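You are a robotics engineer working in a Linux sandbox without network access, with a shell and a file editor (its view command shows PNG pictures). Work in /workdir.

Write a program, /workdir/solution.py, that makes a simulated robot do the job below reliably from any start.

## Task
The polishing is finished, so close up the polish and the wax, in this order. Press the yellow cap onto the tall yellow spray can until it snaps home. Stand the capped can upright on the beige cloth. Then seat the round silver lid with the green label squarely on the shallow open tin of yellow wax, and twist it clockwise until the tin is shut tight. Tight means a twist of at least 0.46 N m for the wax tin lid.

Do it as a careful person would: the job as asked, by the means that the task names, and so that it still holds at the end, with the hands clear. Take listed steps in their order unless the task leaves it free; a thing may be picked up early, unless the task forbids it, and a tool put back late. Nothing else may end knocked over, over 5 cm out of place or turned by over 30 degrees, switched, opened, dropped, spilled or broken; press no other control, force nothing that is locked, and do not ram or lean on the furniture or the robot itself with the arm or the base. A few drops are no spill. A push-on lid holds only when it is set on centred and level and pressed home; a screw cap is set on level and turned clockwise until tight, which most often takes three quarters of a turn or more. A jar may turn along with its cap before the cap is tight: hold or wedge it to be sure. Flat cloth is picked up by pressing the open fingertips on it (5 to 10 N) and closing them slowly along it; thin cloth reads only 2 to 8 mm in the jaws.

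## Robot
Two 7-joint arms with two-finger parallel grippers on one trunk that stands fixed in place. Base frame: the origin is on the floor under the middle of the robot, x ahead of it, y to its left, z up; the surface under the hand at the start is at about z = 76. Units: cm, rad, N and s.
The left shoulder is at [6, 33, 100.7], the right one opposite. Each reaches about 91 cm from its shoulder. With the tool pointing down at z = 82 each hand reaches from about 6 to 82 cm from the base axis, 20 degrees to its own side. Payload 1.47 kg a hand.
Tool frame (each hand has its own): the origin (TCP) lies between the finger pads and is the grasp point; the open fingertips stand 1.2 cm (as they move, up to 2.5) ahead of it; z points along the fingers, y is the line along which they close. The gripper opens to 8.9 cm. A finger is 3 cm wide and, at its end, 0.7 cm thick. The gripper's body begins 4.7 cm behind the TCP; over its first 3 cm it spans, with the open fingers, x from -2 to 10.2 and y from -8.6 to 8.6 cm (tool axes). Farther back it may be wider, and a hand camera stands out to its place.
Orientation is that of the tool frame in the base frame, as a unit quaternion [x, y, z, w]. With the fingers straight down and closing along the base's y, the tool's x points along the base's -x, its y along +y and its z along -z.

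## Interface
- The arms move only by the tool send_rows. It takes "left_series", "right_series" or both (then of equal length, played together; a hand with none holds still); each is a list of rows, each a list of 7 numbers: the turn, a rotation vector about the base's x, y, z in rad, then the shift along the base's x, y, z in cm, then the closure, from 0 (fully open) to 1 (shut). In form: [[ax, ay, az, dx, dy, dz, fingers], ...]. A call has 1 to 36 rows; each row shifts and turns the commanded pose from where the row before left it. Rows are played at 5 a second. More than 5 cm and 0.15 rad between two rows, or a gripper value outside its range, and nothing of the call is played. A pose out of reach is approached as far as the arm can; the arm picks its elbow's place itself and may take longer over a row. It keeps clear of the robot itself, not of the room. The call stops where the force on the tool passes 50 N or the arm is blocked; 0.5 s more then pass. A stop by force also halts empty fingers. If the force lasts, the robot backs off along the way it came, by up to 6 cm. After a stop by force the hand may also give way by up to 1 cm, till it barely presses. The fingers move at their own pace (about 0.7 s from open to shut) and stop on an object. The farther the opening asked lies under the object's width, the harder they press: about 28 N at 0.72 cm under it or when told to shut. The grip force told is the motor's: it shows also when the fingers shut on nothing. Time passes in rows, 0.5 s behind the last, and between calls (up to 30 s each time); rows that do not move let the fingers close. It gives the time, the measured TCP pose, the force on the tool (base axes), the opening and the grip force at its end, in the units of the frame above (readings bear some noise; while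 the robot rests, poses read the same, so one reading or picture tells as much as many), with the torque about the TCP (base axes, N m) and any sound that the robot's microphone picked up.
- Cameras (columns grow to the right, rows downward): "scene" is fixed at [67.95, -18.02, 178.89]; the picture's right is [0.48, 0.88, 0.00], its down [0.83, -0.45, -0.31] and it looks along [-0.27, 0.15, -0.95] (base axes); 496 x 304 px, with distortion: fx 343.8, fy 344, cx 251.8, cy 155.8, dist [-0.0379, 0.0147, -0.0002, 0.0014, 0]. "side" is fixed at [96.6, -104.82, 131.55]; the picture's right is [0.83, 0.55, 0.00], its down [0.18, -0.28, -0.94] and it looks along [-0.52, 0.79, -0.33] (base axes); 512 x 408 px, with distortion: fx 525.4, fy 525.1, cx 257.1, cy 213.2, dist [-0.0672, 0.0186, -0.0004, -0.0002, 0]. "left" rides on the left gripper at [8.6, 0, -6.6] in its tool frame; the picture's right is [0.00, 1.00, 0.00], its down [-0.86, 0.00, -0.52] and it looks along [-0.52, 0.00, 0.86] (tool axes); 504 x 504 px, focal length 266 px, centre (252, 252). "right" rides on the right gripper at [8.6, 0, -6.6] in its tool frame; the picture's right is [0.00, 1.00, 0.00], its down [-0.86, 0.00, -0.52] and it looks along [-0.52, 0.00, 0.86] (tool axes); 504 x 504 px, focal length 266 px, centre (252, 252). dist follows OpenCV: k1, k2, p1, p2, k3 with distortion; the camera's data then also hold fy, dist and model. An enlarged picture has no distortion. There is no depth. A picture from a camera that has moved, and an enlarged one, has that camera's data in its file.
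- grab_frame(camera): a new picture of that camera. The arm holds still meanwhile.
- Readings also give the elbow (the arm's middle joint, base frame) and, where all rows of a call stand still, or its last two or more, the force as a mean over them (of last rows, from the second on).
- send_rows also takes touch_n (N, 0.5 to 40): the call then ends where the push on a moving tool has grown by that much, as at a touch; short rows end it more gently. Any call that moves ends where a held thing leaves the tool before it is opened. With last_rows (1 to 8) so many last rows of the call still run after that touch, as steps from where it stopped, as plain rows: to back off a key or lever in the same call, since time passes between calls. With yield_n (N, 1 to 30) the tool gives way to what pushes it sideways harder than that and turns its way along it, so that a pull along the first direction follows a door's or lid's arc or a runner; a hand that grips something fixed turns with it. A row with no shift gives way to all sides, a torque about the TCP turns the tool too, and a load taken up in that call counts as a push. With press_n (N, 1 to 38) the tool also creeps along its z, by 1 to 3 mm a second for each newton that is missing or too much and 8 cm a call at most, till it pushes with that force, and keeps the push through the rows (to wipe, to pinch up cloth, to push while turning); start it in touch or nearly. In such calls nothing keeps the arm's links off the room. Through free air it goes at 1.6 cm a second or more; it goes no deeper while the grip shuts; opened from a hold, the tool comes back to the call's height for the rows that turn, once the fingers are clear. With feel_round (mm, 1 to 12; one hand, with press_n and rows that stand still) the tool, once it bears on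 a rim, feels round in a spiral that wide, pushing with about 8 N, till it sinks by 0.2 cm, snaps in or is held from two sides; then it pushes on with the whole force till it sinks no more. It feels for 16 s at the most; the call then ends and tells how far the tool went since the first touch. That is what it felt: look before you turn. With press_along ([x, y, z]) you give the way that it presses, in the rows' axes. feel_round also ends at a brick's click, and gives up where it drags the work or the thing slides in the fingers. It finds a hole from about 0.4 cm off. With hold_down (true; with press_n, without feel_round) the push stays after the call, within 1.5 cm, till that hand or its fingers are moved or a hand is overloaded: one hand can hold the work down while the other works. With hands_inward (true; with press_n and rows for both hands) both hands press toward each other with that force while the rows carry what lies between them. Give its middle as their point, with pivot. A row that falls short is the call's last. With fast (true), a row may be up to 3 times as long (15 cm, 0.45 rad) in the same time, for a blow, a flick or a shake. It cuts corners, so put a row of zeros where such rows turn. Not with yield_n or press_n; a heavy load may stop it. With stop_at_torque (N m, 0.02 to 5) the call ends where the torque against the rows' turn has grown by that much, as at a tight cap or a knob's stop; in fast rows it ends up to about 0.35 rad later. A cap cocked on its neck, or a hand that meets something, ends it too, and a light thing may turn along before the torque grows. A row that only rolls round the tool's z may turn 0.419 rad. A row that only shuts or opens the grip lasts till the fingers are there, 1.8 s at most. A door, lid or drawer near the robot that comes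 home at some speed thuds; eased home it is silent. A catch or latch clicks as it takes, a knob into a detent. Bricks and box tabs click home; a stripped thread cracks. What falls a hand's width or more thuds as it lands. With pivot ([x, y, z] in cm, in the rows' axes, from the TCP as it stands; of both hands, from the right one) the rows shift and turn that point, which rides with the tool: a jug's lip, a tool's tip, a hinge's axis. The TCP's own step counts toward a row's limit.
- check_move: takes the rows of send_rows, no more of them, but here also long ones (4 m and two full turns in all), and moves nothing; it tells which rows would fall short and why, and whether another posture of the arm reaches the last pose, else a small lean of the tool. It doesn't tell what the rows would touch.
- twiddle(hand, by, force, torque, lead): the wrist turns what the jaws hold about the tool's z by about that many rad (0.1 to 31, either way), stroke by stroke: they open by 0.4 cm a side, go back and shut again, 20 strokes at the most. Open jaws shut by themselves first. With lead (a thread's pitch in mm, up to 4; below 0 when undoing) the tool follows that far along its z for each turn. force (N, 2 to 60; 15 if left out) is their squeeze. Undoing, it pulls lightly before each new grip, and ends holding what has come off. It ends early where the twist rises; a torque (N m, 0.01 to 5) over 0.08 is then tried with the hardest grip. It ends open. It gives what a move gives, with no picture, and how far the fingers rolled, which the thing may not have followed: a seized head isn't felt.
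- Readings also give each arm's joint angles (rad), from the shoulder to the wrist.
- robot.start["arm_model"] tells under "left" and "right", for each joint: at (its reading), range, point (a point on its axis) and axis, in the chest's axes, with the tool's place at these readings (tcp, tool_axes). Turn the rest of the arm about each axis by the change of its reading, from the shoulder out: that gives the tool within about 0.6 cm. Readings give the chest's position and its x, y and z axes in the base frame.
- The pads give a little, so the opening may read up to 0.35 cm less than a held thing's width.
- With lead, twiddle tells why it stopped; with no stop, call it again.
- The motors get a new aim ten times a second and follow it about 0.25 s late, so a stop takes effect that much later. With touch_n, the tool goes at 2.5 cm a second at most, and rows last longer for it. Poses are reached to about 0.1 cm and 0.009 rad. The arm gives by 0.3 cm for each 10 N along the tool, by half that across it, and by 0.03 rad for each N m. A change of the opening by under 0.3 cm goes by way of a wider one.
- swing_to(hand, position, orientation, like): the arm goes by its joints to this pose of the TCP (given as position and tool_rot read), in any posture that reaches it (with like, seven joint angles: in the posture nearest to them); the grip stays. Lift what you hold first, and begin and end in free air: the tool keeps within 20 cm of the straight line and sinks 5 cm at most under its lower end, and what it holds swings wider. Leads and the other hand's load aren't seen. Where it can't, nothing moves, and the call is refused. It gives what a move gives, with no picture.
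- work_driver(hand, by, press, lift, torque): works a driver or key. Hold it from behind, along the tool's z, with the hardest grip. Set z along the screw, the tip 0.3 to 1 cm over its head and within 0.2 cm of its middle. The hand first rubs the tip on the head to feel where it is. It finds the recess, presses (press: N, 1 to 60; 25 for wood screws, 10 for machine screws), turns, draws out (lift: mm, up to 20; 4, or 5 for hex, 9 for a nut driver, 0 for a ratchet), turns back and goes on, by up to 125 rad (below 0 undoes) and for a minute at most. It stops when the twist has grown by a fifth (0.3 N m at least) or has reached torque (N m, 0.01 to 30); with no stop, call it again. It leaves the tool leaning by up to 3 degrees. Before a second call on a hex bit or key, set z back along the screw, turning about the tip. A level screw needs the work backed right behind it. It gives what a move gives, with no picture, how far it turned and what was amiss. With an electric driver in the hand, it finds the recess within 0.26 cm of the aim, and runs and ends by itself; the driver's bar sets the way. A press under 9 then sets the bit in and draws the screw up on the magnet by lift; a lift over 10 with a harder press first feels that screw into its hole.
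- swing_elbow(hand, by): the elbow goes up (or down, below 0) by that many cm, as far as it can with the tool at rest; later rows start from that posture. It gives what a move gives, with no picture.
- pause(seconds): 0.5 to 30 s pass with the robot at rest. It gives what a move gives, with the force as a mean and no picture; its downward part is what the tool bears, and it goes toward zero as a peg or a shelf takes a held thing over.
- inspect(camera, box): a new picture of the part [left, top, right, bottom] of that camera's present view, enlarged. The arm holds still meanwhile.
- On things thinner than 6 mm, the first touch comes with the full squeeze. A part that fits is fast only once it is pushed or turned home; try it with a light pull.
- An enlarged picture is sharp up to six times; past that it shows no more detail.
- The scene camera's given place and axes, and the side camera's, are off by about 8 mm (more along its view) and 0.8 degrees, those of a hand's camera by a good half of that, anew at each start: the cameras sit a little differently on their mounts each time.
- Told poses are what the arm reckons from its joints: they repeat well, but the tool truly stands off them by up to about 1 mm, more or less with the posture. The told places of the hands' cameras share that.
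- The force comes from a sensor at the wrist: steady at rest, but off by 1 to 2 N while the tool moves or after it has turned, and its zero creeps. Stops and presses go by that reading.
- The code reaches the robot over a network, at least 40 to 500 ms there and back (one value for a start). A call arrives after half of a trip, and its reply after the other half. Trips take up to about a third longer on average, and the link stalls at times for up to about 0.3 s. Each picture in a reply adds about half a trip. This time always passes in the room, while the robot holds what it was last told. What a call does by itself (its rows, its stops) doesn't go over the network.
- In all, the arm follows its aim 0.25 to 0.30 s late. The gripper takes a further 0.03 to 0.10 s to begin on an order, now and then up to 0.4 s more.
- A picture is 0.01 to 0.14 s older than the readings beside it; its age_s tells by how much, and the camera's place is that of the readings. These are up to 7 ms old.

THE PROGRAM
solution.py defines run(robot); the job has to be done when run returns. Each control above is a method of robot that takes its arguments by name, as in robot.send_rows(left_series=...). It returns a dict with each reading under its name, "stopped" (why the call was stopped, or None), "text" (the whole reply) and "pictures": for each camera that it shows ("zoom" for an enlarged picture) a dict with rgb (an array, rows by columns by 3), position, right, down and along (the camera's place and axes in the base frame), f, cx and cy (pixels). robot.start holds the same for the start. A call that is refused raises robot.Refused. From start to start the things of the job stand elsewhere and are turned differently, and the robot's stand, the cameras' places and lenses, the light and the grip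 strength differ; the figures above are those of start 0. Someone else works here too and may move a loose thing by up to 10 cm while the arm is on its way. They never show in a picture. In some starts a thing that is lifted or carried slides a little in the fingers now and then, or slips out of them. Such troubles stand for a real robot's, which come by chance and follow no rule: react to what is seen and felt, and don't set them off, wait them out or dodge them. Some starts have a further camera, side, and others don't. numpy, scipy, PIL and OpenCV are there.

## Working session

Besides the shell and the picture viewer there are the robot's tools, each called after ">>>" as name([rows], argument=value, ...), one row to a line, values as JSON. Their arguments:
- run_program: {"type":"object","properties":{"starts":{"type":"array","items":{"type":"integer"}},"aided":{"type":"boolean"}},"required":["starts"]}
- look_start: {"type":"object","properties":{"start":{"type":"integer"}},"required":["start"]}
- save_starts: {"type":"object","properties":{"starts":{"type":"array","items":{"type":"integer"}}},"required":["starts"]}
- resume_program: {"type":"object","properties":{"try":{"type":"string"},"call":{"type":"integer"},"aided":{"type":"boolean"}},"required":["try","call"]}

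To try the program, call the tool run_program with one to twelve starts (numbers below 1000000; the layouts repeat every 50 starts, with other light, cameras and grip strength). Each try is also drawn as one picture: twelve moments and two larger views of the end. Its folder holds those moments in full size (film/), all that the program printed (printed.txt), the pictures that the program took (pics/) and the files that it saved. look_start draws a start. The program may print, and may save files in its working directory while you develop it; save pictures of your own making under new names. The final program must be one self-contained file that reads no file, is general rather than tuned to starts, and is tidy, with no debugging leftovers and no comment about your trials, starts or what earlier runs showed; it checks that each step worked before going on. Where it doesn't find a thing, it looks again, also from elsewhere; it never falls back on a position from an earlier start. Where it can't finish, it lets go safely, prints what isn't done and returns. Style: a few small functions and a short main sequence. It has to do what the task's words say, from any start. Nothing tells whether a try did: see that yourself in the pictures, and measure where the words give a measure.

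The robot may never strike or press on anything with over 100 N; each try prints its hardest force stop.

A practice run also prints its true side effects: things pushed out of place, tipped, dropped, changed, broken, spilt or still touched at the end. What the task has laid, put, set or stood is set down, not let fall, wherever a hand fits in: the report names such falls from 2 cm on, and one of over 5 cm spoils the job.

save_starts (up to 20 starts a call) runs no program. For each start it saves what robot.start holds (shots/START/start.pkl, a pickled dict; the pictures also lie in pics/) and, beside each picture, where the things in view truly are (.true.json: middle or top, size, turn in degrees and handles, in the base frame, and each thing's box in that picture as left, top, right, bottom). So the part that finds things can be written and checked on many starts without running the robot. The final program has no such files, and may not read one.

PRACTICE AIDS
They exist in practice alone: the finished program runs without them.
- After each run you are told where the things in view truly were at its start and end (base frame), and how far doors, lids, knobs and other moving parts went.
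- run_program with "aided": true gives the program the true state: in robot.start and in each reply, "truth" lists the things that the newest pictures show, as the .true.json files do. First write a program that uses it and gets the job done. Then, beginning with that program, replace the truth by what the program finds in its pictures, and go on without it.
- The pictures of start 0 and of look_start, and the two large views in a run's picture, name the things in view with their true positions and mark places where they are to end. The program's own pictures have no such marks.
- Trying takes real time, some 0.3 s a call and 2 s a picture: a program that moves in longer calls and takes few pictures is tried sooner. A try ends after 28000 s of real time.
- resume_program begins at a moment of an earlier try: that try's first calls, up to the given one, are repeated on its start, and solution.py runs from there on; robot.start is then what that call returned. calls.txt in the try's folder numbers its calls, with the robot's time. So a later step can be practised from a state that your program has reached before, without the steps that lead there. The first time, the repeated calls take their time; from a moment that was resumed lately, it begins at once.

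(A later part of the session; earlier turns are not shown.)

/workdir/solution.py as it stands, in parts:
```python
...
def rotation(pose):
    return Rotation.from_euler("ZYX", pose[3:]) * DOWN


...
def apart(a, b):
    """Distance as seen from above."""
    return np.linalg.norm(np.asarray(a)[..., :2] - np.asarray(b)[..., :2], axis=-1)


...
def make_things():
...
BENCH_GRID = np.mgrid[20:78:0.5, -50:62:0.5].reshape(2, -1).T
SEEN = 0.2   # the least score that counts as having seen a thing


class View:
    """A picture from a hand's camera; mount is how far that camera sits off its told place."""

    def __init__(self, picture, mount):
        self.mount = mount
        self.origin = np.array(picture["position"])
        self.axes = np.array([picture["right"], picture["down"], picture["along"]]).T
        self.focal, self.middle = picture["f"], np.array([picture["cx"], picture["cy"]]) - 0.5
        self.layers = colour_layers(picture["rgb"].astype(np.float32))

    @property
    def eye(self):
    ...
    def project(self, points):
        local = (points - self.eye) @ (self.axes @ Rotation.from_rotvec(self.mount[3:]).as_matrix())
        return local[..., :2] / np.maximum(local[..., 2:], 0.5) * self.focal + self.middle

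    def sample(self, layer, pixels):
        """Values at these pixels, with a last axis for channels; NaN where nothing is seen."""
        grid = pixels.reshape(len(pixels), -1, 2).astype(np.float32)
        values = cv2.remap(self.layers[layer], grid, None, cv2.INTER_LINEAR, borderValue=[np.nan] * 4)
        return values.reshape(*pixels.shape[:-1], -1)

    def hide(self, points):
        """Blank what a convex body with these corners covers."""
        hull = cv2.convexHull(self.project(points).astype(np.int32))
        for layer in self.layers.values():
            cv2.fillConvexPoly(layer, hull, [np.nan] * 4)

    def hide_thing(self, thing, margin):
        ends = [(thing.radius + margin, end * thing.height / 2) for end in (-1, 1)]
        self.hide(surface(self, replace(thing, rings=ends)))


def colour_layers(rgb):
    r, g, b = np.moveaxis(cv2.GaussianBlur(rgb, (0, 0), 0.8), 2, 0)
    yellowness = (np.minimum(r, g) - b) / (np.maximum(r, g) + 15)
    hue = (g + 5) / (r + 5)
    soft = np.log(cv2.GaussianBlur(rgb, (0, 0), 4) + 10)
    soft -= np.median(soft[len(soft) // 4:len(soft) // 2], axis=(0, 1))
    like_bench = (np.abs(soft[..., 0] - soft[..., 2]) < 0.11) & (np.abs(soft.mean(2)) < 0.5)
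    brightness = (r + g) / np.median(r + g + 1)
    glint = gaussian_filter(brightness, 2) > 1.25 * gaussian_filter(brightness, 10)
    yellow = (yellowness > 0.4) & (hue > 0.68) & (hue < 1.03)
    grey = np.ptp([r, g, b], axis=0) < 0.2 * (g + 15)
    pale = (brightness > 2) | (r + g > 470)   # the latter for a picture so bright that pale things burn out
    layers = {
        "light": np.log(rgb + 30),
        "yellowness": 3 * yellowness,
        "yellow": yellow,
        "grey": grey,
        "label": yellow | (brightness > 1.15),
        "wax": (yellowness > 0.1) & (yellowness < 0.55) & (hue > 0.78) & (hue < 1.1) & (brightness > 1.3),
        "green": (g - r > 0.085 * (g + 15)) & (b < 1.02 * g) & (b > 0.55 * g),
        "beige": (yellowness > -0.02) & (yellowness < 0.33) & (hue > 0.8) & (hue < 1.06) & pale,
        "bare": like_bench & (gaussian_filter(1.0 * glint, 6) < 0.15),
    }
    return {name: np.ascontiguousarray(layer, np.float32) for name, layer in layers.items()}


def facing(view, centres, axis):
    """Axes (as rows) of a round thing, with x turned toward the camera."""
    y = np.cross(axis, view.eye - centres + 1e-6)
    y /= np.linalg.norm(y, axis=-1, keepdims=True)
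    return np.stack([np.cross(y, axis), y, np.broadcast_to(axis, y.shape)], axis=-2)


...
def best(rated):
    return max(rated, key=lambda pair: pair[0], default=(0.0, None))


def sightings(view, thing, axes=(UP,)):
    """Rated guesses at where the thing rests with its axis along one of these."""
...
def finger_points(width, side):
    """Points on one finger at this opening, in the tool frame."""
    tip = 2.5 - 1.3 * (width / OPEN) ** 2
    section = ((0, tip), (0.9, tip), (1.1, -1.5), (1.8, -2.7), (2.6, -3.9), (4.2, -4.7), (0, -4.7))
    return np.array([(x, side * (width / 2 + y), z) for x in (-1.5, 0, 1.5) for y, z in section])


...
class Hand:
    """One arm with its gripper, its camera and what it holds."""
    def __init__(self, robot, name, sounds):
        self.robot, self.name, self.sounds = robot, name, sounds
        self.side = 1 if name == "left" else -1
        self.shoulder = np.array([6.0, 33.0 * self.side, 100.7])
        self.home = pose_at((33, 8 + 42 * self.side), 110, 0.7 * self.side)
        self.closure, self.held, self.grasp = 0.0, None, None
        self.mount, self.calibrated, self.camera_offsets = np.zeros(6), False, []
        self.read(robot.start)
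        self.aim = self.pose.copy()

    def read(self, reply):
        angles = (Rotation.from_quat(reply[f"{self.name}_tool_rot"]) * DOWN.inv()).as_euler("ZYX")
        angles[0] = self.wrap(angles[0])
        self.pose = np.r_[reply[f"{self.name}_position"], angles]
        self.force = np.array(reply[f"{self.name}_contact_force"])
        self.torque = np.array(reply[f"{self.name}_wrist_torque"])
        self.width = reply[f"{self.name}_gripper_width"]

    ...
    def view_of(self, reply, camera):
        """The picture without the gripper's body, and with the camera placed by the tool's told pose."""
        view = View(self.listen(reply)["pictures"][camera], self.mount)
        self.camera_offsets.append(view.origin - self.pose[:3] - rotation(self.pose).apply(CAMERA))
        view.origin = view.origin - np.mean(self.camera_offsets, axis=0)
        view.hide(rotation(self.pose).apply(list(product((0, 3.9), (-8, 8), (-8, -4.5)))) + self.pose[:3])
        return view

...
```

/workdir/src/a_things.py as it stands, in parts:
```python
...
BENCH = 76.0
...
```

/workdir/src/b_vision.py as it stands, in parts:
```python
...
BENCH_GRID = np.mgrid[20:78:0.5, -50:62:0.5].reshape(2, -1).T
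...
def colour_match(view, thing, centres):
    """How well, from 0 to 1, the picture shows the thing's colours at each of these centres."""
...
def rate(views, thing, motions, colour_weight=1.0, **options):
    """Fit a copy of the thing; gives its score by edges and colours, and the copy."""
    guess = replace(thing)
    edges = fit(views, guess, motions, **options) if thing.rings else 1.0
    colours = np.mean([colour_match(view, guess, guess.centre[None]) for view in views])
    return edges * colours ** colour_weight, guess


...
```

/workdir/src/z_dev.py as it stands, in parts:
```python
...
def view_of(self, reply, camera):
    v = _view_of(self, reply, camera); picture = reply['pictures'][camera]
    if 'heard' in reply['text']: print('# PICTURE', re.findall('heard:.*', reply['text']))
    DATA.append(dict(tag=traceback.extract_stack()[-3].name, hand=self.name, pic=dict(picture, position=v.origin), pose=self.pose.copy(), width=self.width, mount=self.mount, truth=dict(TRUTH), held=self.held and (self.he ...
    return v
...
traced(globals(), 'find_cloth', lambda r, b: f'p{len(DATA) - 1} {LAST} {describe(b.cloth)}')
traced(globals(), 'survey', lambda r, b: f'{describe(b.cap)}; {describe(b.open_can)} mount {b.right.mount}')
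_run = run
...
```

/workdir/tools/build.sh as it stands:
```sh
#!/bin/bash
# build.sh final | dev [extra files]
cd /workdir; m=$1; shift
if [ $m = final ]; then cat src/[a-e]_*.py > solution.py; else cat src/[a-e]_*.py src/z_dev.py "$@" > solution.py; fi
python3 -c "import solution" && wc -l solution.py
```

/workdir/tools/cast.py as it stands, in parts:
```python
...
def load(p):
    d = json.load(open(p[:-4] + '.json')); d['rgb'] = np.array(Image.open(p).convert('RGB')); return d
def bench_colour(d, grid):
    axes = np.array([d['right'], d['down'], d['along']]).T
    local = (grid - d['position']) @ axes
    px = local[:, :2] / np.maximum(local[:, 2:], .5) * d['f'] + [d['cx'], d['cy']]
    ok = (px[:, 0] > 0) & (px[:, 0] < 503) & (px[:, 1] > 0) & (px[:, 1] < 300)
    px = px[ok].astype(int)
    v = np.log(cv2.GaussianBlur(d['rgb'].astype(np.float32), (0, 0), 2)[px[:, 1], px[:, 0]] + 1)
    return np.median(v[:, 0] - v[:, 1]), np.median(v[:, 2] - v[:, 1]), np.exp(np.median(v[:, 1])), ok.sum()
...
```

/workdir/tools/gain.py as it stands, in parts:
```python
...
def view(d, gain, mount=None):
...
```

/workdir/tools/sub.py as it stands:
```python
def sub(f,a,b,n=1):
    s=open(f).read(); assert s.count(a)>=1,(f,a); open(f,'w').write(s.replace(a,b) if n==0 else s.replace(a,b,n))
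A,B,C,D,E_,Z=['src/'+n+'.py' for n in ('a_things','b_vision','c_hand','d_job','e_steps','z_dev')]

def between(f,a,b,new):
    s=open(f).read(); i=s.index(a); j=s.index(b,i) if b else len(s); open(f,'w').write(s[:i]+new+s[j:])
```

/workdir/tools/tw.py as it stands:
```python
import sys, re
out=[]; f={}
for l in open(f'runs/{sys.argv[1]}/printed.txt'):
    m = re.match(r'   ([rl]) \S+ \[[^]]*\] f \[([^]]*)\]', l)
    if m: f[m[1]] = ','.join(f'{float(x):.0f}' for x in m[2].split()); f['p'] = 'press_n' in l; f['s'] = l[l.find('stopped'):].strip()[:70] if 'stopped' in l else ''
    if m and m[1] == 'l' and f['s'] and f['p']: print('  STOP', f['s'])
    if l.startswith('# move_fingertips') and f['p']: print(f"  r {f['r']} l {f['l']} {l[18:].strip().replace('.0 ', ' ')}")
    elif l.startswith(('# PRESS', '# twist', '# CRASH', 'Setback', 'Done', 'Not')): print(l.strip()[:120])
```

```bash
cd /workdir && cat > tools/cast2.py <<'EOF'
import sys, glob, pickle; sys.path.insert(0, '.'); sys.path.insert(0, 'tools')
from cast import *
grid = np.c_[BENCH_GRID, np.full(len(BENCH_GRID), BENCH)][::3]
for f in sorted(glob.glob('shots/*/start.pkl'), key=lambda f: int(f.split('/')[1])):
    if int(f.split('/')[1]) < int(sys.argv[1]): continue
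    S = pickle.load(open(f, 'rb')); out = []
    for cam in ('right', 'left'):
        d = S['pictures'][cam]; a = bench_colour(d, grid)
        rgb = d['rgb'].astype(np.float32); soft = cv2.GaussianBlur(rgb, (0, 0), 4)
        m = np.median(soft[126:252], axis=(0, 1))
        grain = 1.48 * np.median(np.abs(rgb - cv2.GaussianBlur(rgb, (0, 0), 1.5))[126:252])
        g = cv2.GaussianBlur(rgb[..., 1], (0, 0), 0.5); g2 = cv2.GaussianBlur(rgb[..., 1], (0, 0), 2)
        sharp = np.percentile(np.hypot(*np.gradient(g)), 99.7) / np.percentile(np.hypot(*np.gradient(g2)), 99.7)
        out.append('%6.3f %6.3f %3.0f | band %6.3f %6.3f grain %.1f sharp %.2f' % (*a[:3], np.log(m[0] / m[1]) - a[0], np.log(m[2] / m[1]) - a[1], grain, sharp))
    print('%5s' % f.split('/')[1], *out, sep='   ')
EOF
python3 tools/cast2.py 12
```

```text
   12    0.081 -0.065  95 | band  0.001 -0.016 grain 11.3 sharp 2.46    0.050 -0.033  88 | band  0.000 -0.003 grain 16.5 sharp 2.72
   13    0.046 -0.045  85 | band -0.023 -0.009 grain 13.7 sharp 2.73    0.081 -0.038  77 | band -0.015  0.009 grain 12.0 sharp 2.56
   14    0.026 -0.012  89 | band -0.002  0.003 grain 11.8 sharp 2.42    0.038 -0.006  78 | band -0.011  0.004 grain 11.8 sharp 2.45
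   15    0.088 -0.046  78 | band -0.014 -0.027 grain 13.7 sharp 2.83    0.023  0.006  85 | band -0.002  0.002 grain 10.7 sharp 2.41
   16    0.089 -0.054  80 | band -0.005 -0.020 grain 5.3 sharp 1.86    0.049 -0.023  75 | band -0.003  0.004 grain 14.2 sharp 2.77
   17    0.101 -0.060  70 | band -0.020 -0.041 grain 9.5 sharp 2.47    0.072 -0.045  72 | band -0.005 -0.009 grain 10.9 sharp 2.42
   18    0.046 -0.058  93 | band -0.005 -0.011 grain 7.5 sharp 2.14    0.031 -0.049  81 | band -0.009  0.014 grain 11.9 sharp 2.64
   19    0.010 -0.000  79 | band -0.024 -0.013 grain 9.6 sharp 2.28    0.013  0.007  74 | band -0.002 -0.009 grain 12.6 sharp 2.65
   84    0.139 -0.071  87 | band -0.001  0.004 grain 14.1 sharp 2.70    0.051 -0.019 117 | band -0.009  0.006 grain 11.2 sharp 2.68
  119   -0.043  0.022  84 | band -0.016 -0.020 grain 13.6 sharp 2.58   -0.048  0.038  78 | band -0.004 -0.001 grain 8.4 sharp 2.25
  130    0.053 -0.056 119 | band  0.005 -0.028 grain 14.8 sharp 2.57    0.027 -0.043  87 | band  0.003 -0.014 grain 10.9 sharp 2.46
  142    0.294 -0.161  75 | band -0.009  0.000 grain 19.2 sharp 3.04    0.037 -0.021  87 | band -0.009  0.004 grain 16.0 sharp 2.60
 1000    0.029 -0.005  76 | band -0.021  0.006 grain 10.5 sharp 2.41    0.014 -0.027  82 | band -0.019  0.024 grain 11.0 sharp 2.39
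 1001    0.039 -0.018  78 | band  0.000 -0.006 grain 15.1 sharp 2.76    0.060 -0.071  77 | band -0.002 -0.009 grain 8.5 sharp 2.28
 1002    0.036 -0.014  75 | band  0.021 -0.037 grain 12.3 sharp 2.83    0.059  0.000  73 | band -0.010 -0.002 grain 8.0 sharp 2.16
 1003    0.090 -0.035  80 | band -0.000 -0.007 grain 19.1 sharp 3.01    0.076 -0.041  73 | band -0.010  0.010 grain 10.2 sharp 2.43
 1004    0.042 -0.060  89 | band -0.011 -0.003 grain 6.6 sharp 2.05    0.074 -0.017  75 | band  0.018 -0.022 grain 11.1 sharp 2.53
 1005    0.020 -0.032  90 | band -0.010  0.016 grain 10.0 sharp 2.36    0.062 -0.034  82 | band -0.012  0.015 grain 6.3 sharp 2.02
 1006    0.014  0.011 100 | band -0.009 -0.039 grain 11.7 sharp 2.51    0.105 -0.037  94 | band -0.001 -0.016 grain 19.4 sharp 2.84
 1007    0.027 -0.021  69 | band -0.012 -0.001 grain 6.0 sharp 2.05    0.037 -0.015  78 | band -0.022  0.019 grain 9.9 sharp 2.39
 1008    0.030 -0.013  84 | band -0.010 -0.029 grain 5.1 sharp 1.82    0.062 -0.033  78 | band  0.003 -0.007 grain 17.1 sharp 2.81
 1009    0.114 -0.083  83 | band -0.002 -0.024 grain 15.5 sharp 2.75    0.012 -0.014  76 | band -0.006  0.008 grain 10.6 sharp 2.41
 1010    0.015 -0.018  95 | band -0.005 -0.000 grain 8.0 sharp 2.05    0.022 -0.034  92 | band -0.005 -0.001 grain 10.4 sharp 2.28
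 1011    0.041 -0.029  76 | band -0.011  0.005 grain 9.9 sharp 2.57    0.019 -0.009  86 | band -0.008  0.003 grain 14.8 sharp 2.52
 1012    0.036 -0.041  89 | band -0.006 -0.015 grain 8.6 sharp 2.15    0.014 -0.021  88 | band -0.001  0.004 grain 8.2 sharp 2.14
 1013    0.035 -0.022 104 | band -0.003 -0.021 grain 6.7 sharp 2.26    0.022 -0.030 100 | band -0.001  0.009 grain 11.0 sharp 2.32
 1014    0.026 -0.006  89 | band -0.004 -0.003 grain 16.4 sharp 2.70    0.021  0.001  89 | band -0.015  0.026 grain 7.9 sharp 2.13
 1015    0.059 -0.040  96 | band -0.007 -0.014 grain 7.2 sharp 2.05    0.017 -0.011  83 | band -0.001 -0.012 grain 11.5 sharp 2.50
```

```bash
cd /workdir && python3 - <<'EOF'
import sys; sys.path.insert(0,'tools')
from sub import *
sub(B, '''SEEN = 0.2   # the least score that counts as having seen a thing
''', '''BENCH_TINT = np.array([1.05, 1.0, 0.97])   # its red, green and blue in proportion
SEEN = 0.2                                 # the least score that counts as having seen a thing
''')
sub(B, '''    """A picture from a hand's camera; mount is how far that camera sits off its told place."""

    def __init__(self, picture, mount):''', '''    """A picture from a hand's camera; mount is how far that sits off its told place, and gains undo its tint."""

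    def __init__(self, picture, mount, gains):''')
sub(B, 'colour_layers(picture["rgb"].astype(np.float32))', 'colour_layers(np.minimum(picture["rgb"] * gains, 255).astype(np.float32))')
sub(B, '''        "yellowness": 3 * yellowness,
''', '''        "tint": soft - soft[..., 1:2],
        "yellowness": 3 * yellowness,
''')
sub(B, '''    soft -= np.median(soft[len(soft) // 4:len(soft) // 2], axis=(0, 1))
    like_bench = (np.abs(soft[..., 0] - soft[..., 2]) < 0.11) & (np.abs(soft.mean(2)) < 0.5)
''', '''    off_bench = soft - np.median(soft[len(soft) // 4:len(soft) // 2], axis=(0, 1))
    like_bench = (np.abs(off_bench[..., 0] - off_bench[..., 2]) < 0.11) & (np.abs(off_bench.mean(2)) < 0.5)
''')
sub(B, '''def facing(view, centres, axis):''', '''def white_balance(view):
    """Gains for red, green and blue that give the bench its true tint, and leave what is burnt out white."""
    pixels = view.project(np.c_[BENCH_GRID, np.full(len(BENCH_GRID), BENCH)])
    gains = BENCH_TINT / np.exp(np.nanmedian(view.sample("tint", pixels), axis=0))
    return gains / gains.min()


def facing(view, centres, axis):''')
sub(C, '''        self.mount, self.calibrated, self.camera_offsets = np.zeros(6), False, []
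        self.read(robot.start)
        self.aim = self.pose.copy()
''', '''        self.mount, self.gains, self.calibrated, self.camera_offsets = np.zeros(6), np.ones(3), False, []
        self.read(robot.start)
        self.aim = self.pose.copy()
        self.gains = white_balance(self.view_of(robot.start, name))
''')
sub(C, '["pictures"][camera], self.mount)', '["pictures"][camera], self.mount, self.gains)')
sub(Z, "mount=self.mount, truth", "mount=self.mount, gains=self.gains, truth")
sub(Z, "mount {b.right.mount}'", "mount {b.right.mount} gains {b.right.gains} {b.left.gains}'")
EOF
bash tools/build.sh final
cat > tools/wb.py <<'EOF'
import sys, glob, pickle; sys.path.insert(0, '.')
from solution import *
class R: pass
for f in sorted(glob.glob('shots/*/start.pkl'), key=lambda f: int(f.split('/')[1]))[14:30]:
    r = R(); r.start = pickle.load(open(f, 'rb')); out = []
    for n in ('right', 'left'):
        h = Hand(r, n, []); v = h.view_of(r.start, n)
        out.append(f"{h.gains.round(3)} again {white_balance(v).round(3)} off {np.round(h.camera_offsets[0], 2)}")
    print(f.split('/')[1], *out)
EOF
python3 tools/wb.py
```

```text
1193 solution.py
14 [1.03  1.008 1.   ] again [1.003 1.001 1.   ] off [ 0.01 -0.11  0.09] [1.022 1.011 1.   ] again [1.003 1.001 1.   ] off [-0.07  0.13 -0.01]
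15 [1.    1.031 1.049] again [1.    1.004 1.007] off [-0.04  0.08  0.06] [1.058 1.03  1.   ] again [1.012 1.005 1.   ] off [-0.1  -0.05  0.03]
16 [1.    1.032 1.053] again [1.    1.004 1.007] off [0.01 0.04 0.11] [1.006 1.003 1.   ] again [1.001 1.    1.   ] off [-0.12 -0.04  0.01]
17 [1.    1.043 1.068] again [1.    1.005 1.008] off [-0.17  0.    0.12] [1.    1.017 1.031] again [1.    1.002 1.004] off [ 0.08 -0.06  0.03]
18 [1.003 1.    1.037] again [1.001 1.    1.005] off [0.04 0.12 0.07] [1.019 1.    1.023] again [1.002 1.    1.003] off [-0.12 -0.06  0.02]
19 [1.055 1.018 1.   ] again [1.008 1.002 1.   ] off [-0.16 -0.06  0.13] [1.064 1.029 1.   ] again [1.01  1.004 1.   ] off [ 0.06 -0.01  0.01]
84 [1.    1.08  1.132] again [1.    1.009 1.006] off [0.01 0.07 0.08] [1.    1.007 1.014] again [1.    1.001 1.001] off [-0.07 -0.07 -0.11]
119 [1.131 1.039 1.   ] again [1.027 1.009 1.   ] off [-0.17  0.06  0.12] [1.161 1.061 1.   ] again [1.017 1.007 1.   ] off [ 0.03 -0.08  0.01]
130 [1.    1.002 1.027] again [1.    1.    1.003] off [ 0.05 -0.01  0.05] [1.022 1.    1.013] again [1.003 1.    1.001] off [-0.11  0.04  0.03]
142 [1.    1.239 1.4  ] again [1.    1.029 1.04 ] off [-0.15  0.    0.07] [1.011 1.    1.001] again [1.002 1.    1.   ] off [ 0.04 -0.01  0.01]
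1000 [1.025 1.01  1.   ] again [1.003 1.001 1.   ] off [ 0.06 -0.03  0.07] [1.032 1.    1.002] again [1.008 1.    1.   ] off [-0.09  0.07  0.03]
1001 [1.022 1.01  1.   ] again [1.004 1.001 1.   ] off [-0.04 -0.13  0.11] [1.    1.006 1.04 ] again [1.    1.001 1.005] off [-0.02  0.1  -0.01]
1002 [1.02  1.007 1.   ] again [1.003 1.001 1.   ] off [-0.05  0.1   0.06] [1.014 1.022 1.   ] again [1.002 1.003 1.   ] off [-0.09 -0.06 -0.02]
1003 [1.    1.033 1.044] again [1.    1.004 1.006] off [-0.17  0.02  0.12] [1.    1.023 1.039] again [1.    1.003 1.005] off [ 0.07 -0.05  0.04]
1004 [1.009 1.    1.036] again [1.002 1.    1.004] off [ 0.06 -0.05  0.11] [1.    1.024 1.021] again [1.    1.003 1.002] off [-0.11  0.09  0.  ]
1005 [1.027 1.    1.011] again [1.006 1.    1.001] off [-0.1  -0.01  0.07] [1.    1.01  1.016] again [1.    1.001 1.002] off [0.02 0.01 0.  ]
```

```bash
cd /workdir && cp solution.py exp/wbsol.py && cat > tools/wb2.py <<'EOF'
import sys, glob, pickle; sys.path.insert(0, 'exp')
from wbsol import *
NAMES = {'spray can': 'furniture polish can', 'capped can': 'furniture polish can', 'yellow cap': 'lid', 'wax tin': 'wax tin', 'tin lid': 'wax tin lid', 'cloth': 'polishing cloth'}
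def view(d, cast, gains):
    pic = dict(d['pic']); pic['rgb'] = np.clip(pic['rgb'] * np.array(cast), 0, 255).round()
    v = View(pic, d['mount'].copy(), gains)
    P = d['pose']
    v.hide(rotation(P).apply(list(product((0, 3.9), (-8, 8), (-8, -4.5)))) + P[:3])
    for side in (-1, 1): v.hide(rotation(P).apply(finger_points(d['width'], side)) + P[:3])
    if d['held']:
        t = {t.name: t for t in make_things()}[d['held'][0]]; t.centre, t.axis = d['held'][1:]; v.hide_thing(t, 0.15)
    return v
def one(f, cast, wb):
    D = pickle.load(open(f'runs/{f}/data.pkl', 'rb')); can, capped, cap, tin, lid, cloth = make_things(); out = []
    T = D[12]['truth']
    G = {h: white_balance(view(next(d for d in D if d['hand'] == h), cast, np.ones(3))) if wb else np.ones(3) for h in ('left', 'right')}
    vs = [view(d, cast, G[d['hand']]) for d in D[:5]]
    for t in (can, cap, tin, lid):
        s, g = best(p for v in vs for p in sightings(v, t))
        out.append(f"{t.name[-3:]} {s:.2f} e{apart(g.centre, T[NAMES[t.name]]['centre']) if g else -1:.1f}")
    cl = []
    for i, d in enumerate(D[:110]):
        if 'polishing cloth' in d['truth'] and d['pic']['f'] < 300 and len(cl) < 3:
            c = d['truth']['polishing cloth']['centre']
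            if apart(d['pose'], c) < 13:
                s, g = best(sightings(view(d, cast, G[d['hand']]), cloth))
                cl.append(f"{'H' if d['held'] else ''}{s:.2f}/{apart(g.centre, c) if g else -1:.1f}")
    return f"{f[9:]} {str(cast):16} {'WB' if wb else '--'} " + '; '.join(out) + ' cloth ' + ' '.join(cl)
if __name__ == '__main__':
    for f in ('059_start104', '059_start133', '050_start45'):
        for cast in [(1, 1, 1), (1.27, 1, 0.88), (0.8, 1, 1.13), (1, 1.25, 1), (1, 0.8, 1), (1, 1, 1.27), (1, 1, 0.78)]:
            for wb in (0, 1):
                if wb or f.endswith('104') or cast == (1, 1, 1): print(one(f, cast, wb), flush=True)
EOF
(OMP_NUM_THREADS=1 python3 tools/wb2.py > exp/wb2.txt 2>&1 &) ; bash tools/build.sh dev
```

```text
1260 solution.py
```

>>> run_program(starts=[142,119,130], aided=true)

```text
start 142: the program ran to its end; ended at 669 s after 333 calls; force stops 0; side effects: none; picture: runs/062_start142/film.png
truly, at the start (base frame, cm): furniture polish can middle [47.4, 35.3, 85.7], turned 34.0 degrees; polishing cloth middle [61.6, -32.0, 76.8], its own corners [[55.5, -19.0, 76.1], [63.4, -34.1, 76.1], [65.8, -44.9, 76.1], [75.4, -30.9, 76.1]], 70% lying open; wax tin middle [43.9, -7.1, 77.1], turned 88.0 degrees; wax tin lid middle [45.0, 3.0, 83.5], turned -90.0 degrees; maple test block middle [45.0, 3.0, 79.5], turned -90.0 degrees; lid middle [41.0, -25.0, 78.6], turned -90.0 degrees; bench brush middle [61.8, 21.9, 78.3], turned -90.0 degrees; cross screwdriver middle [59.5, -3.0, 77.5], turned -86.0 degrees
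truly, at the end (base frame, cm): furniture polish can middle [62.8, -32.1, 85.9], turned 33.0 degrees; polishing cloth middle [61.7, -32.0, 76.6], its own corners [[55.6, -18.9, 76.1], [63.2, -34.1, 76.0], [65.9, -44.9, 76.1], [75.4, -30.9, 76.2]], 70% lying open; wax tin middle [44.1, -6.9, 77.1], turned 76.0 degrees; lid middle [62.7, -31.9, 95.1], turned -85.0 degrees; wax tin lid middle [44.1, -6.9, 78.1], turned 121.0 degrees
truly, parts that move: first tuning key turns from 0 (shut) to 360 (open) degrees: 0 at the start, 0 to 0 on the way, 0 at the end; second tuning key turns from 0 (shut) to 360 (open) degrees: 0 at the start, 0 to 0 on the way, 0 at the end; third tuning key turns from 0 (shut) to 360 (open) degrees: 0 at the start, 0 to 0 on the way, 0 at the end; fourth tuning key turns from 0 (shut) to 360 (open) degrees: -0 at the start, -0 to -0 on the way, -0 at the end

start 119: the program ran to its end; ended at 486 s after 261 calls; force stops 0; side effects: none; picture: runs/062_start119/film.png
truly, at the start (base frame, cm): furniture polish can middle [49.9, 12.4, 85.7], turned 111.0 degrees; polishing cloth middle [56.6, -32.0, 76.8], its own corners [[50.5, -19.0, 76.1], [58.4, -34.1, 76.1], [60.8, -44.9, 76.1], [70.4, -30.9, 76.1]], 70% lying open; wax tin middle [43.7, -6.7, 77.1], turned -155.0 degrees; wax tin lid middle [40.0, 3.0, 83.5], turned -90.0 degrees; maple test block middle [40.0, 3.0, 79.5], turned -90.0 degrees; lid middle [36.0, -25.0, 78.6], turned -90.0 degrees; cross screwdriver middle [54.5, -3.0, 77.5], turned -86.0 degrees; spare pickup middle [60.5, 2.0, 76.8], turned -90.0 degrees; bench brush middle [56.8, 21.9, 78.3], turned -90.0 degrees
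truly, at the end (base frame, cm): furniture polish can middle [57.6, -31.9, 85.9], turned 113.0 degrees; polishing cloth middle [56.6, -32.0, 76.6], its own corners [[50.6, -18.9, 76.1], [58.1, -34.2, 76.0], [61.0, -44.9, 76.1], [70.3, -30.8, 76.3]], 69% lying open; wax tin middle [43.9, -6.6, 77.1], turned -158.0 degrees; lid middle [57.6, -31.6, 95.1], turned -101.0 degrees; wax tin lid middle [43.9, -6.6, 78.1], turned 167.0 degrees
truly, parts that move: second tuning key turns from 0 (shut) to 360 (open) degrees: 0 at the start, 0 to 0 on the way, 0 at the end; first tuning key turns from 0 (shut) to 360 (open) degrees: 0 at the start, 0 to 0 on the way, 0 at the end; third tuning key turns from 0 (shut) to 360 (open) degrees: 0 at the start, 0 to 0 on the way, 0 at the end; fourth tuning key turns from 0 (shut) to 360 (open) degrees: -0 at the start, -0 to -0 on the way, -0 at the end; fifth tuning key turns from 0 (shut) to 360 (open) degrees: 0 at the start, 0 to 0 on the way, 0 at the end

start 130: the program ran to its end; ended at 718 s after 350 calls; force stops 0; side effects: none; picture: runs/062_start130/film.png
truly, at the start (base frame, cm): furniture polish can middle [36.3, 39.3, 85.7], turned 15.0 degrees; polishing cloth middle [61.6, -22.0, 76.8], its own corners [[55.6, -9.0, 76.1], [63.4, -24.1, 76.1], [65.9, -34.9, 76.1], [75.4, -20.9, 76.1]], 70% lying open; wax tin middle [44.8, 1.3, 77.1], turned 89.0 degrees; wax tin lid middle [45.0, 13.0, 83.5], turned -90.0 degrees; lid middle [41.0, -15.0, 78.6], turned -90.0 degrees; maple test block middle [45.0, 13.0, 79.5], turned -90.0 degrees
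truly, at the end (base frame, cm): furniture polish can middle [63.0, -22.2, 85.9], turned 12.0 degrees; polishing cloth middle [61.7, -22.0, 76.6], its own corners [[55.6, -8.9, 76.1], [63.2, -24.1, 76.0], [65.9, -34.9, 76.1], [75.4, -20.9, 76.1]], 69% lying open; wax tin middle [45.0, 1.3, 77.1], turned 82.0 degrees; lid middle [62.9, -22.0, 95.1], turned -123.0 degrees; guitar neck middle [63.9, -45.7, 78.7], turned -90.0 degrees
truly, parts that move: first tuning key turns from 0 (shut) to 360 (open) degrees: 0 at the start, 0 to 0 on the way, 0 at the end; second tuning key turns from 0 (shut) to 360 (open) degrees: 0 at the start, 0 to 0 on the way, 0 at the end; third tuning key turns from 0 (shut) to 360 (open) degrees: 0 at the start, 0 to 0 on the way, 0 at the end; fourth tuning key turns from 0 (shut) to 360 (open) degrees: -0 at the start, -0 to -0 on the way, -0 at the end; fifth tuning key turns from 0 (shut) to 360 (open) degrees: 0 at the start, 0 to 0 on the way, 0 at the end
```

```bash
cd /workdir; cat exp/wb2.txt; for s in 142 119 130; do echo "== $s"; grep -E "^# (examine|survey|find_cloth|twist_once)|Setback|Done|Not done|CRASH" runs/062_start$s/printed.txt | cut -c1-210; done
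```

```text
104 (1, 1, 1)        -- can 0.74 e0.1; cap 0.89 e0.1; tin 0.59 e0.0; lid 0.65 e0.3 cloth 
104 (1, 1, 1)        WB can 0.74 e0.1; cap 0.89 e0.1; tin 0.59 e0.0; lid 0.65 e0.3 cloth 
104 (1.27, 1, 0.88)  -- can 0.34 e0.1; cap 0.74 e0.1; tin 0.83 e0.1; lid 0.00 e-1.0 cloth 
104 (1.27, 1, 0.88)  WB can 0.74 e0.1; cap 0.88 e0.1; tin 0.44 e0.0; lid 0.60 e0.3 cloth 
104 (0.8, 1, 1.13)   -- can 0.06 e0.2; cap 0.18 e0.0; tin 0.15 e36.9; lid 0.84 e39.0 cloth 
104 (0.8, 1, 1.13)   WB can 0.74 e0.1; cap 0.88 e0.1; tin 0.61 e0.0; lid 0.86 e0.3 cloth 
104 (1, 1.25, 1)     -- can 0.37 e36.3; cap 0.83 e0.1; tin 0.56 e0.0; lid 0.52 e0.8 cloth 
104 (1, 1.25, 1)     WB can 0.74 e0.1; cap 0.87 e0.1; tin 0.42 e0.0; lid 0.86 e0.3 cloth 
104 (1, 0.8, 1)      -- can 0.06 e69.3; cap 0.14 e0.1; tin 0.17 e8.7; lid 0.00 e27.4 cloth 
104 (1, 0.8, 1)      WB can 0.74 e0.1; cap 0.88 e0.1; tin 0.59 e0.0; lid 0.60 e0.3 cloth 
104 (1, 1, 1.27)     -- can 0.62 e0.1; cap 0.74 e0.1; tin 0.23 e0.1; lid 0.08 e62.6 cloth 
104 (1, 1, 1.27)     WB can 0.74 e0.1; cap 0.86 e0.1; tin 0.41 e0.0; lid 0.65 e0.3 cloth 
104 (1, 1, 0.78)     -- can 0.74 e0.1; cap 0.90 e0.1; tin 0.51 e0.1; lid 0.00 e-1.0 cloth 
104 (1, 1, 0.78)     WB can 0.75 e0.1; cap 0.89 e0.1; tin 0.58 e0.0; lid 0.65 e0.3 cloth 
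133 (1, 1, 1)        -- can 0.67 e0.1; cap 0.92 e0.1; tin 0.98 e0.1; lid 0.75 e0.1 cloth 
133 (1, 1, 1)        WB can 0.67 e0.1; cap 0.95 e0.1; tin 0.98 e0.1; lid 0.75 e0.2 cloth 
133 (1.27, 1, 0.88)  WB can 0.65 e0.1; cap 0.95 e0.1; tin 0.99 e0.1; lid 0.72 e0.2 cloth 
133 (0.8, 1, 1.13)   WB can 0.67 e0.1; cap 0.94 e0.1; tin 0.98 e0.1; lid 0.82 e0.1 cloth 
133 (1, 1.25, 1)     WB can 0.66 e0.1; cap 0.94 e0.1; tin 0.98 e0.1; lid 0.81 e0.1 cloth 
133 (1, 0.8, 1)      WB can 0.67 e0.1; cap 0.91 e0.1; tin 0.98 e0.1; lid 0.73 e0.2 cloth 
133 (1, 1, 1.27)     WB can 0.67 e0.1; cap 0.91 e0.1; tin 0.98 e0.1; lid 0.75 e0.2 cloth 
133 (1, 1, 0.78)     WB can 0.67 e0.1; cap 0.95 e0.1; tin 0.98 e0.1; lid 0.75 e0.2 cloth 
45 (1, 1, 1)        -- can 0.74 e0.2; cap 0.86 e0.1; tin 0.98 e0.1; lid 0.81 e0.1 cloth 
45 (1, 1, 1)        WB can 0.74 e0.2; cap 0.87 e0.1; tin 0.98 e0.1; lid 0.67 e0.1 cloth 
45 (1.27, 1, 0.88)  WB can 0.74 e0.3; cap 0.85 e0.0; tin 0.96 e0.1; lid 0.63 e0.1 cloth 
45 (0.8, 1, 1.13)   WB can 0.74 e0.3; cap 0.86 e0.0; tin 0.98 e0.1; lid 0.82 e0.1 cloth 
45 (1, 1.25, 1)     WB can 0.74 e0.2; cap 0.85 e0.0; tin 0.91 e0.1; lid 0.87 e0.1 cloth 
45 (1, 0.8, 1)      WB can 0.74 e0.2; cap 0.86 e0.0; tin 0.98 e0.1; lid 0.63 e0.1 cloth 
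45 (1, 1, 1.27)     WB can 0.75 e0.3; cap 0.81 e0.0; tin 0.88 e0.1; lid 0.70 e0.1 cloth 
45 (1, 1, 0.78)     WB can 0.74 e0.3; cap 0.87 e0.1; tin 0.97 e0.1; lid 0.68 e0.1 cloth 
== 142
# examine p11 True [0.99, 0.99] wax tin [43.9  -7.07 77.1 ] tilt 0.0 ERR [0.   0.03 0.  ] true tilt 0
# examine p16 True [0.56, 0.68] tin lid [45.01  3.01 83.49] tilt 0.0 ERR [ 0.01  0.01 -0.01] true tilt 0
# survey yellow cap [ 40.96 -25.29  78.6 ] tilt 0.0 ERR [-0.04 -0.29  0.  ] true tilt 0; spray can [47.24 34.87 85.75] tilt 0.0 ERR [-0.16 -0.43  0.05] true tilt 0 mount [ 0.23 -0.11  0.04 -0.    0.    0.  ] ga
# examine p21 True [0.73, 0.74] spray can [47.45 35.3  85.75] tilt 0.0 ERR [ 0.05 -0.    0.05] true tilt 0
# examine p28 True [0.66, 0.66] spray can [39.09 20.15 85.75] tilt 0.0 ERR [-0.01  0.05  0.05] true tilt 0
# examine p33 True [0.81, 0.89] yellow cap [ 40.96 -24.98  78.6 ] tilt 0.0 ERR [-0.04  0.02  0.  ] true tilt 0
# examine p42 True [0.68, 0.71] capped can [39.05 20.14 86.8 ] tilt 0.0 ERR [-0.05  0.04  1.1 ] true tilt 0
# find_cloth p43 [1.0, 0.26] cloth [ 63.  -33.   76.3] tilt 0.0 ERR [ 1.4 -1.  -0.5] true tilt None
Setback: the capped can slid down to the bench
# examine p49 True [0.67, 0.7] capped can [39.07 20.48 86.8 ] tilt 0.0 ERR [-0.03 -0.02  1.1 ] true tilt 0
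# find_cloth p50 [1.0, 0.27] cloth [ 63.  -33.   76.3] tilt 0.0 ERR [ 1.4 -1.  -0.5] true tilt None
Setback: the capped can slid down to the bench
# examine p58 True [0.73, 0.73] capped can [ 46.34 -23.31  86.8 ] tilt 0.0 ERR [-0.06 -0.01  1.1 ] true tilt 0
# find_cloth p59 [1.0, 0.28] cloth [ 63.  -33.   76.3] tilt 0.0 ERR [ 1.4 -1.  -0.5] true tilt None
# examine p66 True [0.45, 0.6] capped can [ 62.7  -31.87  86.8 ] tilt 0.0 ERR [-0.1   0.23  0.9 ] true tilt 2
# examine p71 True [0.61, 0.68] tin lid [44.99  3.   83.45] tilt 0.0 ERR [-0.01  0.   -0.05] true tilt 0
# examine p76 True [0.94, 0.95] wax tin [43.89 -7.09 77.1 ] tilt 0.0 ERR [-0.01  0.01  0.  ] true tilt 0
# examine p83 True [0.61, 0.68] tin lid [43.93 -6.96 78.05] tilt 0.0 ERR [ 0.03  0.04 -0.15] true tilt 0
# twist_once 0.10
# twist_once 0.63
# twist_once 1.03
# examine p91 True [0.45, 0.61] capped can [ 62.73 -31.89  86.8 ] tilt 0.0 ERR [-0.07  0.21  0.9 ] true tilt 2
Done.
== 119
# examine p11 True [0.98, 0.98] wax tin [43.66 -6.72 77.1 ] tilt 0.0 ERR [-0.04 -0.02  0.  ] true tilt 0
# examine p16 True [0.61, 0.63] tin lid [39.95  3.01 83.4 ] tilt 0.0 ERR [-0.05  0.01 -0.1 ] true tilt 0
# survey yellow cap [ 35.72 -25.21  78.6 ] tilt 0.0 ERR [-0.28 -0.21  0.  ] true tilt 0; spray can [49.5  11.95 85.75] tilt 0.0 ERR [-0.4  -0.45  0.05] true tilt 0 mount [ 0.03 -0.16 -0.14 -0.01  0.    0.01] ga
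# examine p21 True [0.3, 0.47] spray can [49.9  12.38 85.42] tilt 0.2 ERR [-0.   -0.02 -0.28] true tilt 0
# examine p26 True [0.62, 0.75] yellow cap [ 35.96 -24.97  78.6 ] tilt 0.0 ERR [-0.04  0.03  0.  ] true tilt 0
# examine p35 True [0.38, 0.41] capped can [49.78 12.52 86.8 ] tilt 0.0 ERR [-0.12  0.02  1.1 ] true tilt 0
# find_cloth p36 [1.0, 0.26] cloth [ 58.  -33.   76.3] tilt 0.0 ERR [ 1.4 -1.  -0.5] true tilt None
Setback: the capped can slid down to the bench
# examine p42 True [0.32, 0.36] capped can [44.14 13.22 86.8 ] tilt 0.0 ERR [-0.06  0.02  1.1 ] true tilt 0
# find_cloth p43 [1.0, 0.27] cloth [ 58.  -33.   76.3] tilt 0.0 ERR [ 1.4 -1.  -0.5] true tilt None
# examine p52 True [0.41, 0.5] capped can [ 57.7  -31.67  86.8 ] tilt 0.0 ERR [0.1  0.23 0.9 ] true tilt 2
# examine p57 True [0.69, 0.68] tin lid [39.91  2.97 83.44] tilt 0.0 ERR [-0.09 -0.03 -0.06] true tilt 0
# examine p62 True [0.72, 0.73] wax tin [43.65 -6.69 77.1 ] tilt 0.0 ERR [-0.05  0.01  0.  ] true tilt 0
# examine p69 True [0.6, 0.6] tin lid [43.61 -6.67 78.05] tilt 0.0 ERR [-0.09  0.03 -0.15] true tilt 0
# twist_once 0.13
# twist_once 0.68
# examine p76 True [0.38, 0.45] capped can [ 57.72 -31.67  86.8 ] tilt 0.0 ERR [0.12 0.23 0.9 ] true tilt 2
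Done.
== 130
# examine p11 True [0.98, 0.99] wax tin [44.83  1.27 77.1 ] tilt 0.0 ERR [ 0.03 -0.03  0.  ] true tilt 0
# examine p16 True [0.73, 0.74] tin lid [45.01 12.99 83.5 ] tilt 0.0 ERR [ 0.01 -0.01 -0.  ] true tilt 0
# survey yellow cap [ 40.46 -15.09  78.6 ] tilt 0.0 ERR [-0.54 -0.09  0.  ] true tilt 0; spray can [36.2  39.2  85.75] tilt 0.0 ERR [-0.1  -0.1   0.05] true tilt 0 mount [ 0.06  0.17  0.21 -0.01  0.   -0.01] ga
# examine p21 True [0.73, 0.73] spray can [36.39 39.3  85.75] tilt 0.0 ERR [ 0.09 -0.    0.05] true tilt 0
Setback: the spray can slid in the fingers
# examine p28 True [0.68, 0.68] spray can [36.81 20.99 85.75] tilt 0.0 ERR [ 0.01 -0.01  0.05] true tilt 0
# examine p33 True [0.69, 0.76] yellow cap [ 41.   -15.04  78.6 ] tilt 0.0 ERR [-0.   -0.04  0.  ] true tilt 0
Setback: the yellow cap slid in the fingers
# examine p41 False [0.02, 0.03] capped can [26.96 -0.55 78.85] tilt 90.0 [0.94 0.35 0.  ] ERR [ -9.84 -21.55  -6.85] true tilt 0
# examine p50 True [0.67, 0.69] spray can [36.79 20.99 85.75] tilt 0.0 ERR [-0.01 -0.01  0.05] true tilt 0
# examine p55 True [0.8, 0.87] yellow cap [35.02  1.8  78.6 ] tilt 0.0 ERR [0.02 0.   0.  ] true tilt 0
# examine p63 True [0.63, 0.69] capped can [36.8  20.97 86.8 ] tilt 0.0 ERR [ 0.   -0.03  1.1 ] true tilt 0
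# find_cloth p64 [0.99, 0.28] cloth [ 63.  -23.   76.3] tilt 0.0 ERR [ 1.4 -1.  -0.5] true tilt None
Setback: the capped can slid down to the bench
# examine p71 True [0.6, 0.65] capped can [ 49.05 -15.41  86.8 ] tilt 0.0 ERR [-0.05 -0.01  1.1 ] true tilt 0
# find_cloth p72 [1.0, 0.26] cloth [ 63.  -23.   76.3] tilt 0.0 ERR [ 1.4 -1.  -0.5] true tilt None
# examine p79 True [0.42, 0.52] capped can [ 62.99 -22.03  86.8 ] tilt 0.0 ERR [-0.01  0.17  0.9 ] true tilt 2
# examine p84 True [0.75, 0.75] tin lid [45.   12.98 83.48] tilt 0.0 ERR [-0.   -0.02 -0.02] true tilt 0
# examine p89 True [0.97, 0.97] wax tin [44.8   1.27 77.1 ] tilt 0.0 ERR [-0.   -0.03  0.  ] true tilt 0
# examine p96 True [0.64, 0.65] tin lid [44.81  1.28 78.05] tilt 0.0 ERR [ 0.01 -0.02 -0.15] true tilt 0
# twist_once 0.39
# twist_once 0.79
# examine p103 True [0.41, 0.48] capped can [ 62.99 -22.02  86.8 ] tilt 0.0 ERR [-0.01  0.18  0.9 ] true tilt 2
Done.
```

```bash
cd /workdir && ls -d runs/*_start119; for r in runs/0[345]*_start119; do grep -E "^# (examine)" $r/printed.txt | cut -c1-110; done; grep -l -i crack runs/*/printed.txt | head; python3 tools/tw.py 062_start119 2>&1 | tail -12; python3 tools/tw.py 062_start142 2>&1 | tail; grep "# survey" runs/062_*/printed.txt | sed 's/.*gains/gains/'
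```

```text
runs/051_start119
runs/062_start119
# examine p9 True [0.97, 0.97] wax tin [43.62 -6.71 77.1 ] tilt 0.0 ERR [-0.08 -0.01  0.  ] true tilt 0
# examine p14 True [0.62, 0.62] tin lid [39.9   2.99 83.43] tilt 0.0 ERR [-0.1  -0.01 -0.07] true tilt 0
# examine p19 True [0.31, 0.45] spray can [49.83 12.41 85.43] tilt 0.3 ERR [-0.07  0.01 -0.27] true tilt 0
# examine p24 True [0.68, 0.7] yellow cap [ 35.95 -24.99  78.6 ] tilt 0.0 ERR [-0.05  0.01  0.  ] true tilt 0
# examine p33 True [0.34, 0.41] capped can [49.74 12.47 86.8 ] tilt 0.0 ERR [-0.16  0.07  1.1 ] true tilt 0
# examine p42 True [0.46, 0.53] spray can [47.17 12.12 85.75] tilt 0.0 ERR [-0.13  0.02  0.05] true tilt 0
# examine p47 True [0.69, 0.75] yellow cap [32.94 19.89 78.6 ] tilt 0.0 ERR [-0.16 -0.01  0.  ] true tilt 0
# examine p55 True [0.39, 0.42] capped can [47.28 12.06 86.8 ] tilt 0.0 ERR [-0.02 -0.04  1.1 ] true tilt 0
# examine p62 True [0.37, 0.43] capped can [40.66 13.83 86.8 ] tilt 0.0 ERR [-0.24  0.03  1.1 ] true tilt 0
# examine p70 True [0.36, 0.42] capped can [38.55 13.68 86.8 ] tilt 0.0 ERR [-0.15 -0.02  1.1 ] true tilt 0
# examine p82 True [0.38, 0.45] capped can [ 57.38 -32.96  86.8 ] tilt 0.0 ERR [-0.12  0.14  0.9 ] true tilt 1
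# examine p87 True [0.62, 0.65] tin lid [39.93  3.   83.42] tilt 0.0 ERR [-0.07 -0.   -0.08] true tilt 0
# examine p92 True [0.84, 0.85] wax tin [43.63 -6.7  77.1 ] tilt 0.0 ERR [-0.07  0.    0.  ] true tilt 0
# examine p99 True [0.63, 0.66] tin lid [43.61 -6.66 77.99] tilt 0.0 ERR [-0.09 -0.06 -0.21] true tilt 0
# examine p106 True [0.38, 0.44] capped can [ 57.36 -32.93  86.8 ] tilt 0.0 ERR [-0.14  0.17  0.9 ] true tilt 
  r 7,-7,32 l 3,0,33 0.17 tin -156 lid -170.0
# twist_once 0.13
  r -3,-2,10 l -2,2,9 -0.06 tin -156 lid -170.0
  r -4,-4,16 l -5,4,17 -0.06 tin -156 lid -170.0
  r -8,-6,24 l -7,6,25 -0.13 tin -155 lid -170.0
  r -7,-6,32 l -10,9,33 -0.10 tin -155 lid -170.0
  r -2,-6,32 l -10,8,32 0.11 tin -156 lid -173.0
  r 4,-7,34 l -10,7,31 0.36 tin -156 lid -179.0
  r 9,-5,33 l -9,5,32 0.61 tin -157 lid 174.0
  r 12,-7,33 l -9,5,32 0.68 tin -158 lid 168.0
# twist_once 0.68
Done.
# twist_once 0.63
  r -3,-1,10 l -2,2,10 -0.06 tin 82 lid 132.0
  r -6,-4,18 l -4,3,17 -0.12 tin 82 lid 132.0
  r -4,-5,24 l -6,6,25 -0.03 tin 82 lid 132.0
  r -4,-8,31 l -8,8,32 -0.04 tin 82 lid 132.0
  r 5,-6,32 l -11,7,32 0.29 tin 82 lid 132.0
  r 10,-6,34 l -11,3,30 0.58 tin 81 lid 126.0
  r 16,-2,32 l -16,2,32 1.03 tin 80 lid 125.0
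# twist_once 1.03
Done.
gains [1.13 1.04 1.  ] [1.16 1.06 1.  ]
gains [1.   1.   1.03] [1.02 1.   1.01]
gains [1.   1.24 1.4 ] [1.01 1.   1.  ]
```

```bash
cd /workdir && cat > tools/wb3.py <<'EOF'
import sys; sys.path.insert(0, 'tools')
from wb2 import *
from PIL import Image
D = pickle.load(open('runs/062_start119/data.pkl', 'rb')); can, capped, cap, tin, lid, cloth = make_things()
rows = []
for p, t in ((21, can), (42, capped), (26, cap), (62, tin)):
    t.centre = np.array(D[p]['truth'][NAMES[t.name]]['centre'], float); t.centre[2] = BENCH + t.height / 2
    for g in (np.ones(3), D[p]['gains']):
        vs = [view(d, (1, 1, 1), g) for d in D[p - 3:p + 1]]
        s, gs = rate(vs, t, t.motions)
        parts = [np.mean([colour_match(v, replace(gs, patches=(pt,), standing=()), gs.centre[None]) for v in vs]) for pt in gs.looks]
        print(t.name, g.round(2), round(s, 2), np.round(parts, 2))
        if t is can: rows.append(np.hstack([cv2.resize(np.minimum(d['pic']['rgb'] * g, 255).astype(np.uint8), (300, 300)) for d in D[p - 3:p + 1]]))
Image.fromarray(np.vstack(rows)).save('exp/wb119.png')
EOF
python3 tools/wb3.py
```

```text
spray can [1. 1. 1.] 0.31 [0.75 0.79 1.   1.  ]
spray can [1.13 1.04 1.  ] 0.31 [0.75 0.79 1.   1.  ]
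capped can [1. 1. 1.] 0.32 [0.75 1.   1.   1.  ]
capped can [1.13 1.04 1.  ] 0.32 [0.75 1.   1.   1.  ]
yellow cap [1. 1. 1.] 0.6 [0.85 1.  ]
yellow cap [1.13 1.04 1.  ] 0.62 [0.89 1.  ]
wax tin [1. 1. 1.] 0.72 [1. 1.]
wax tin [1.13 1.04 1.  ] 0.72 [1. 1.]
```

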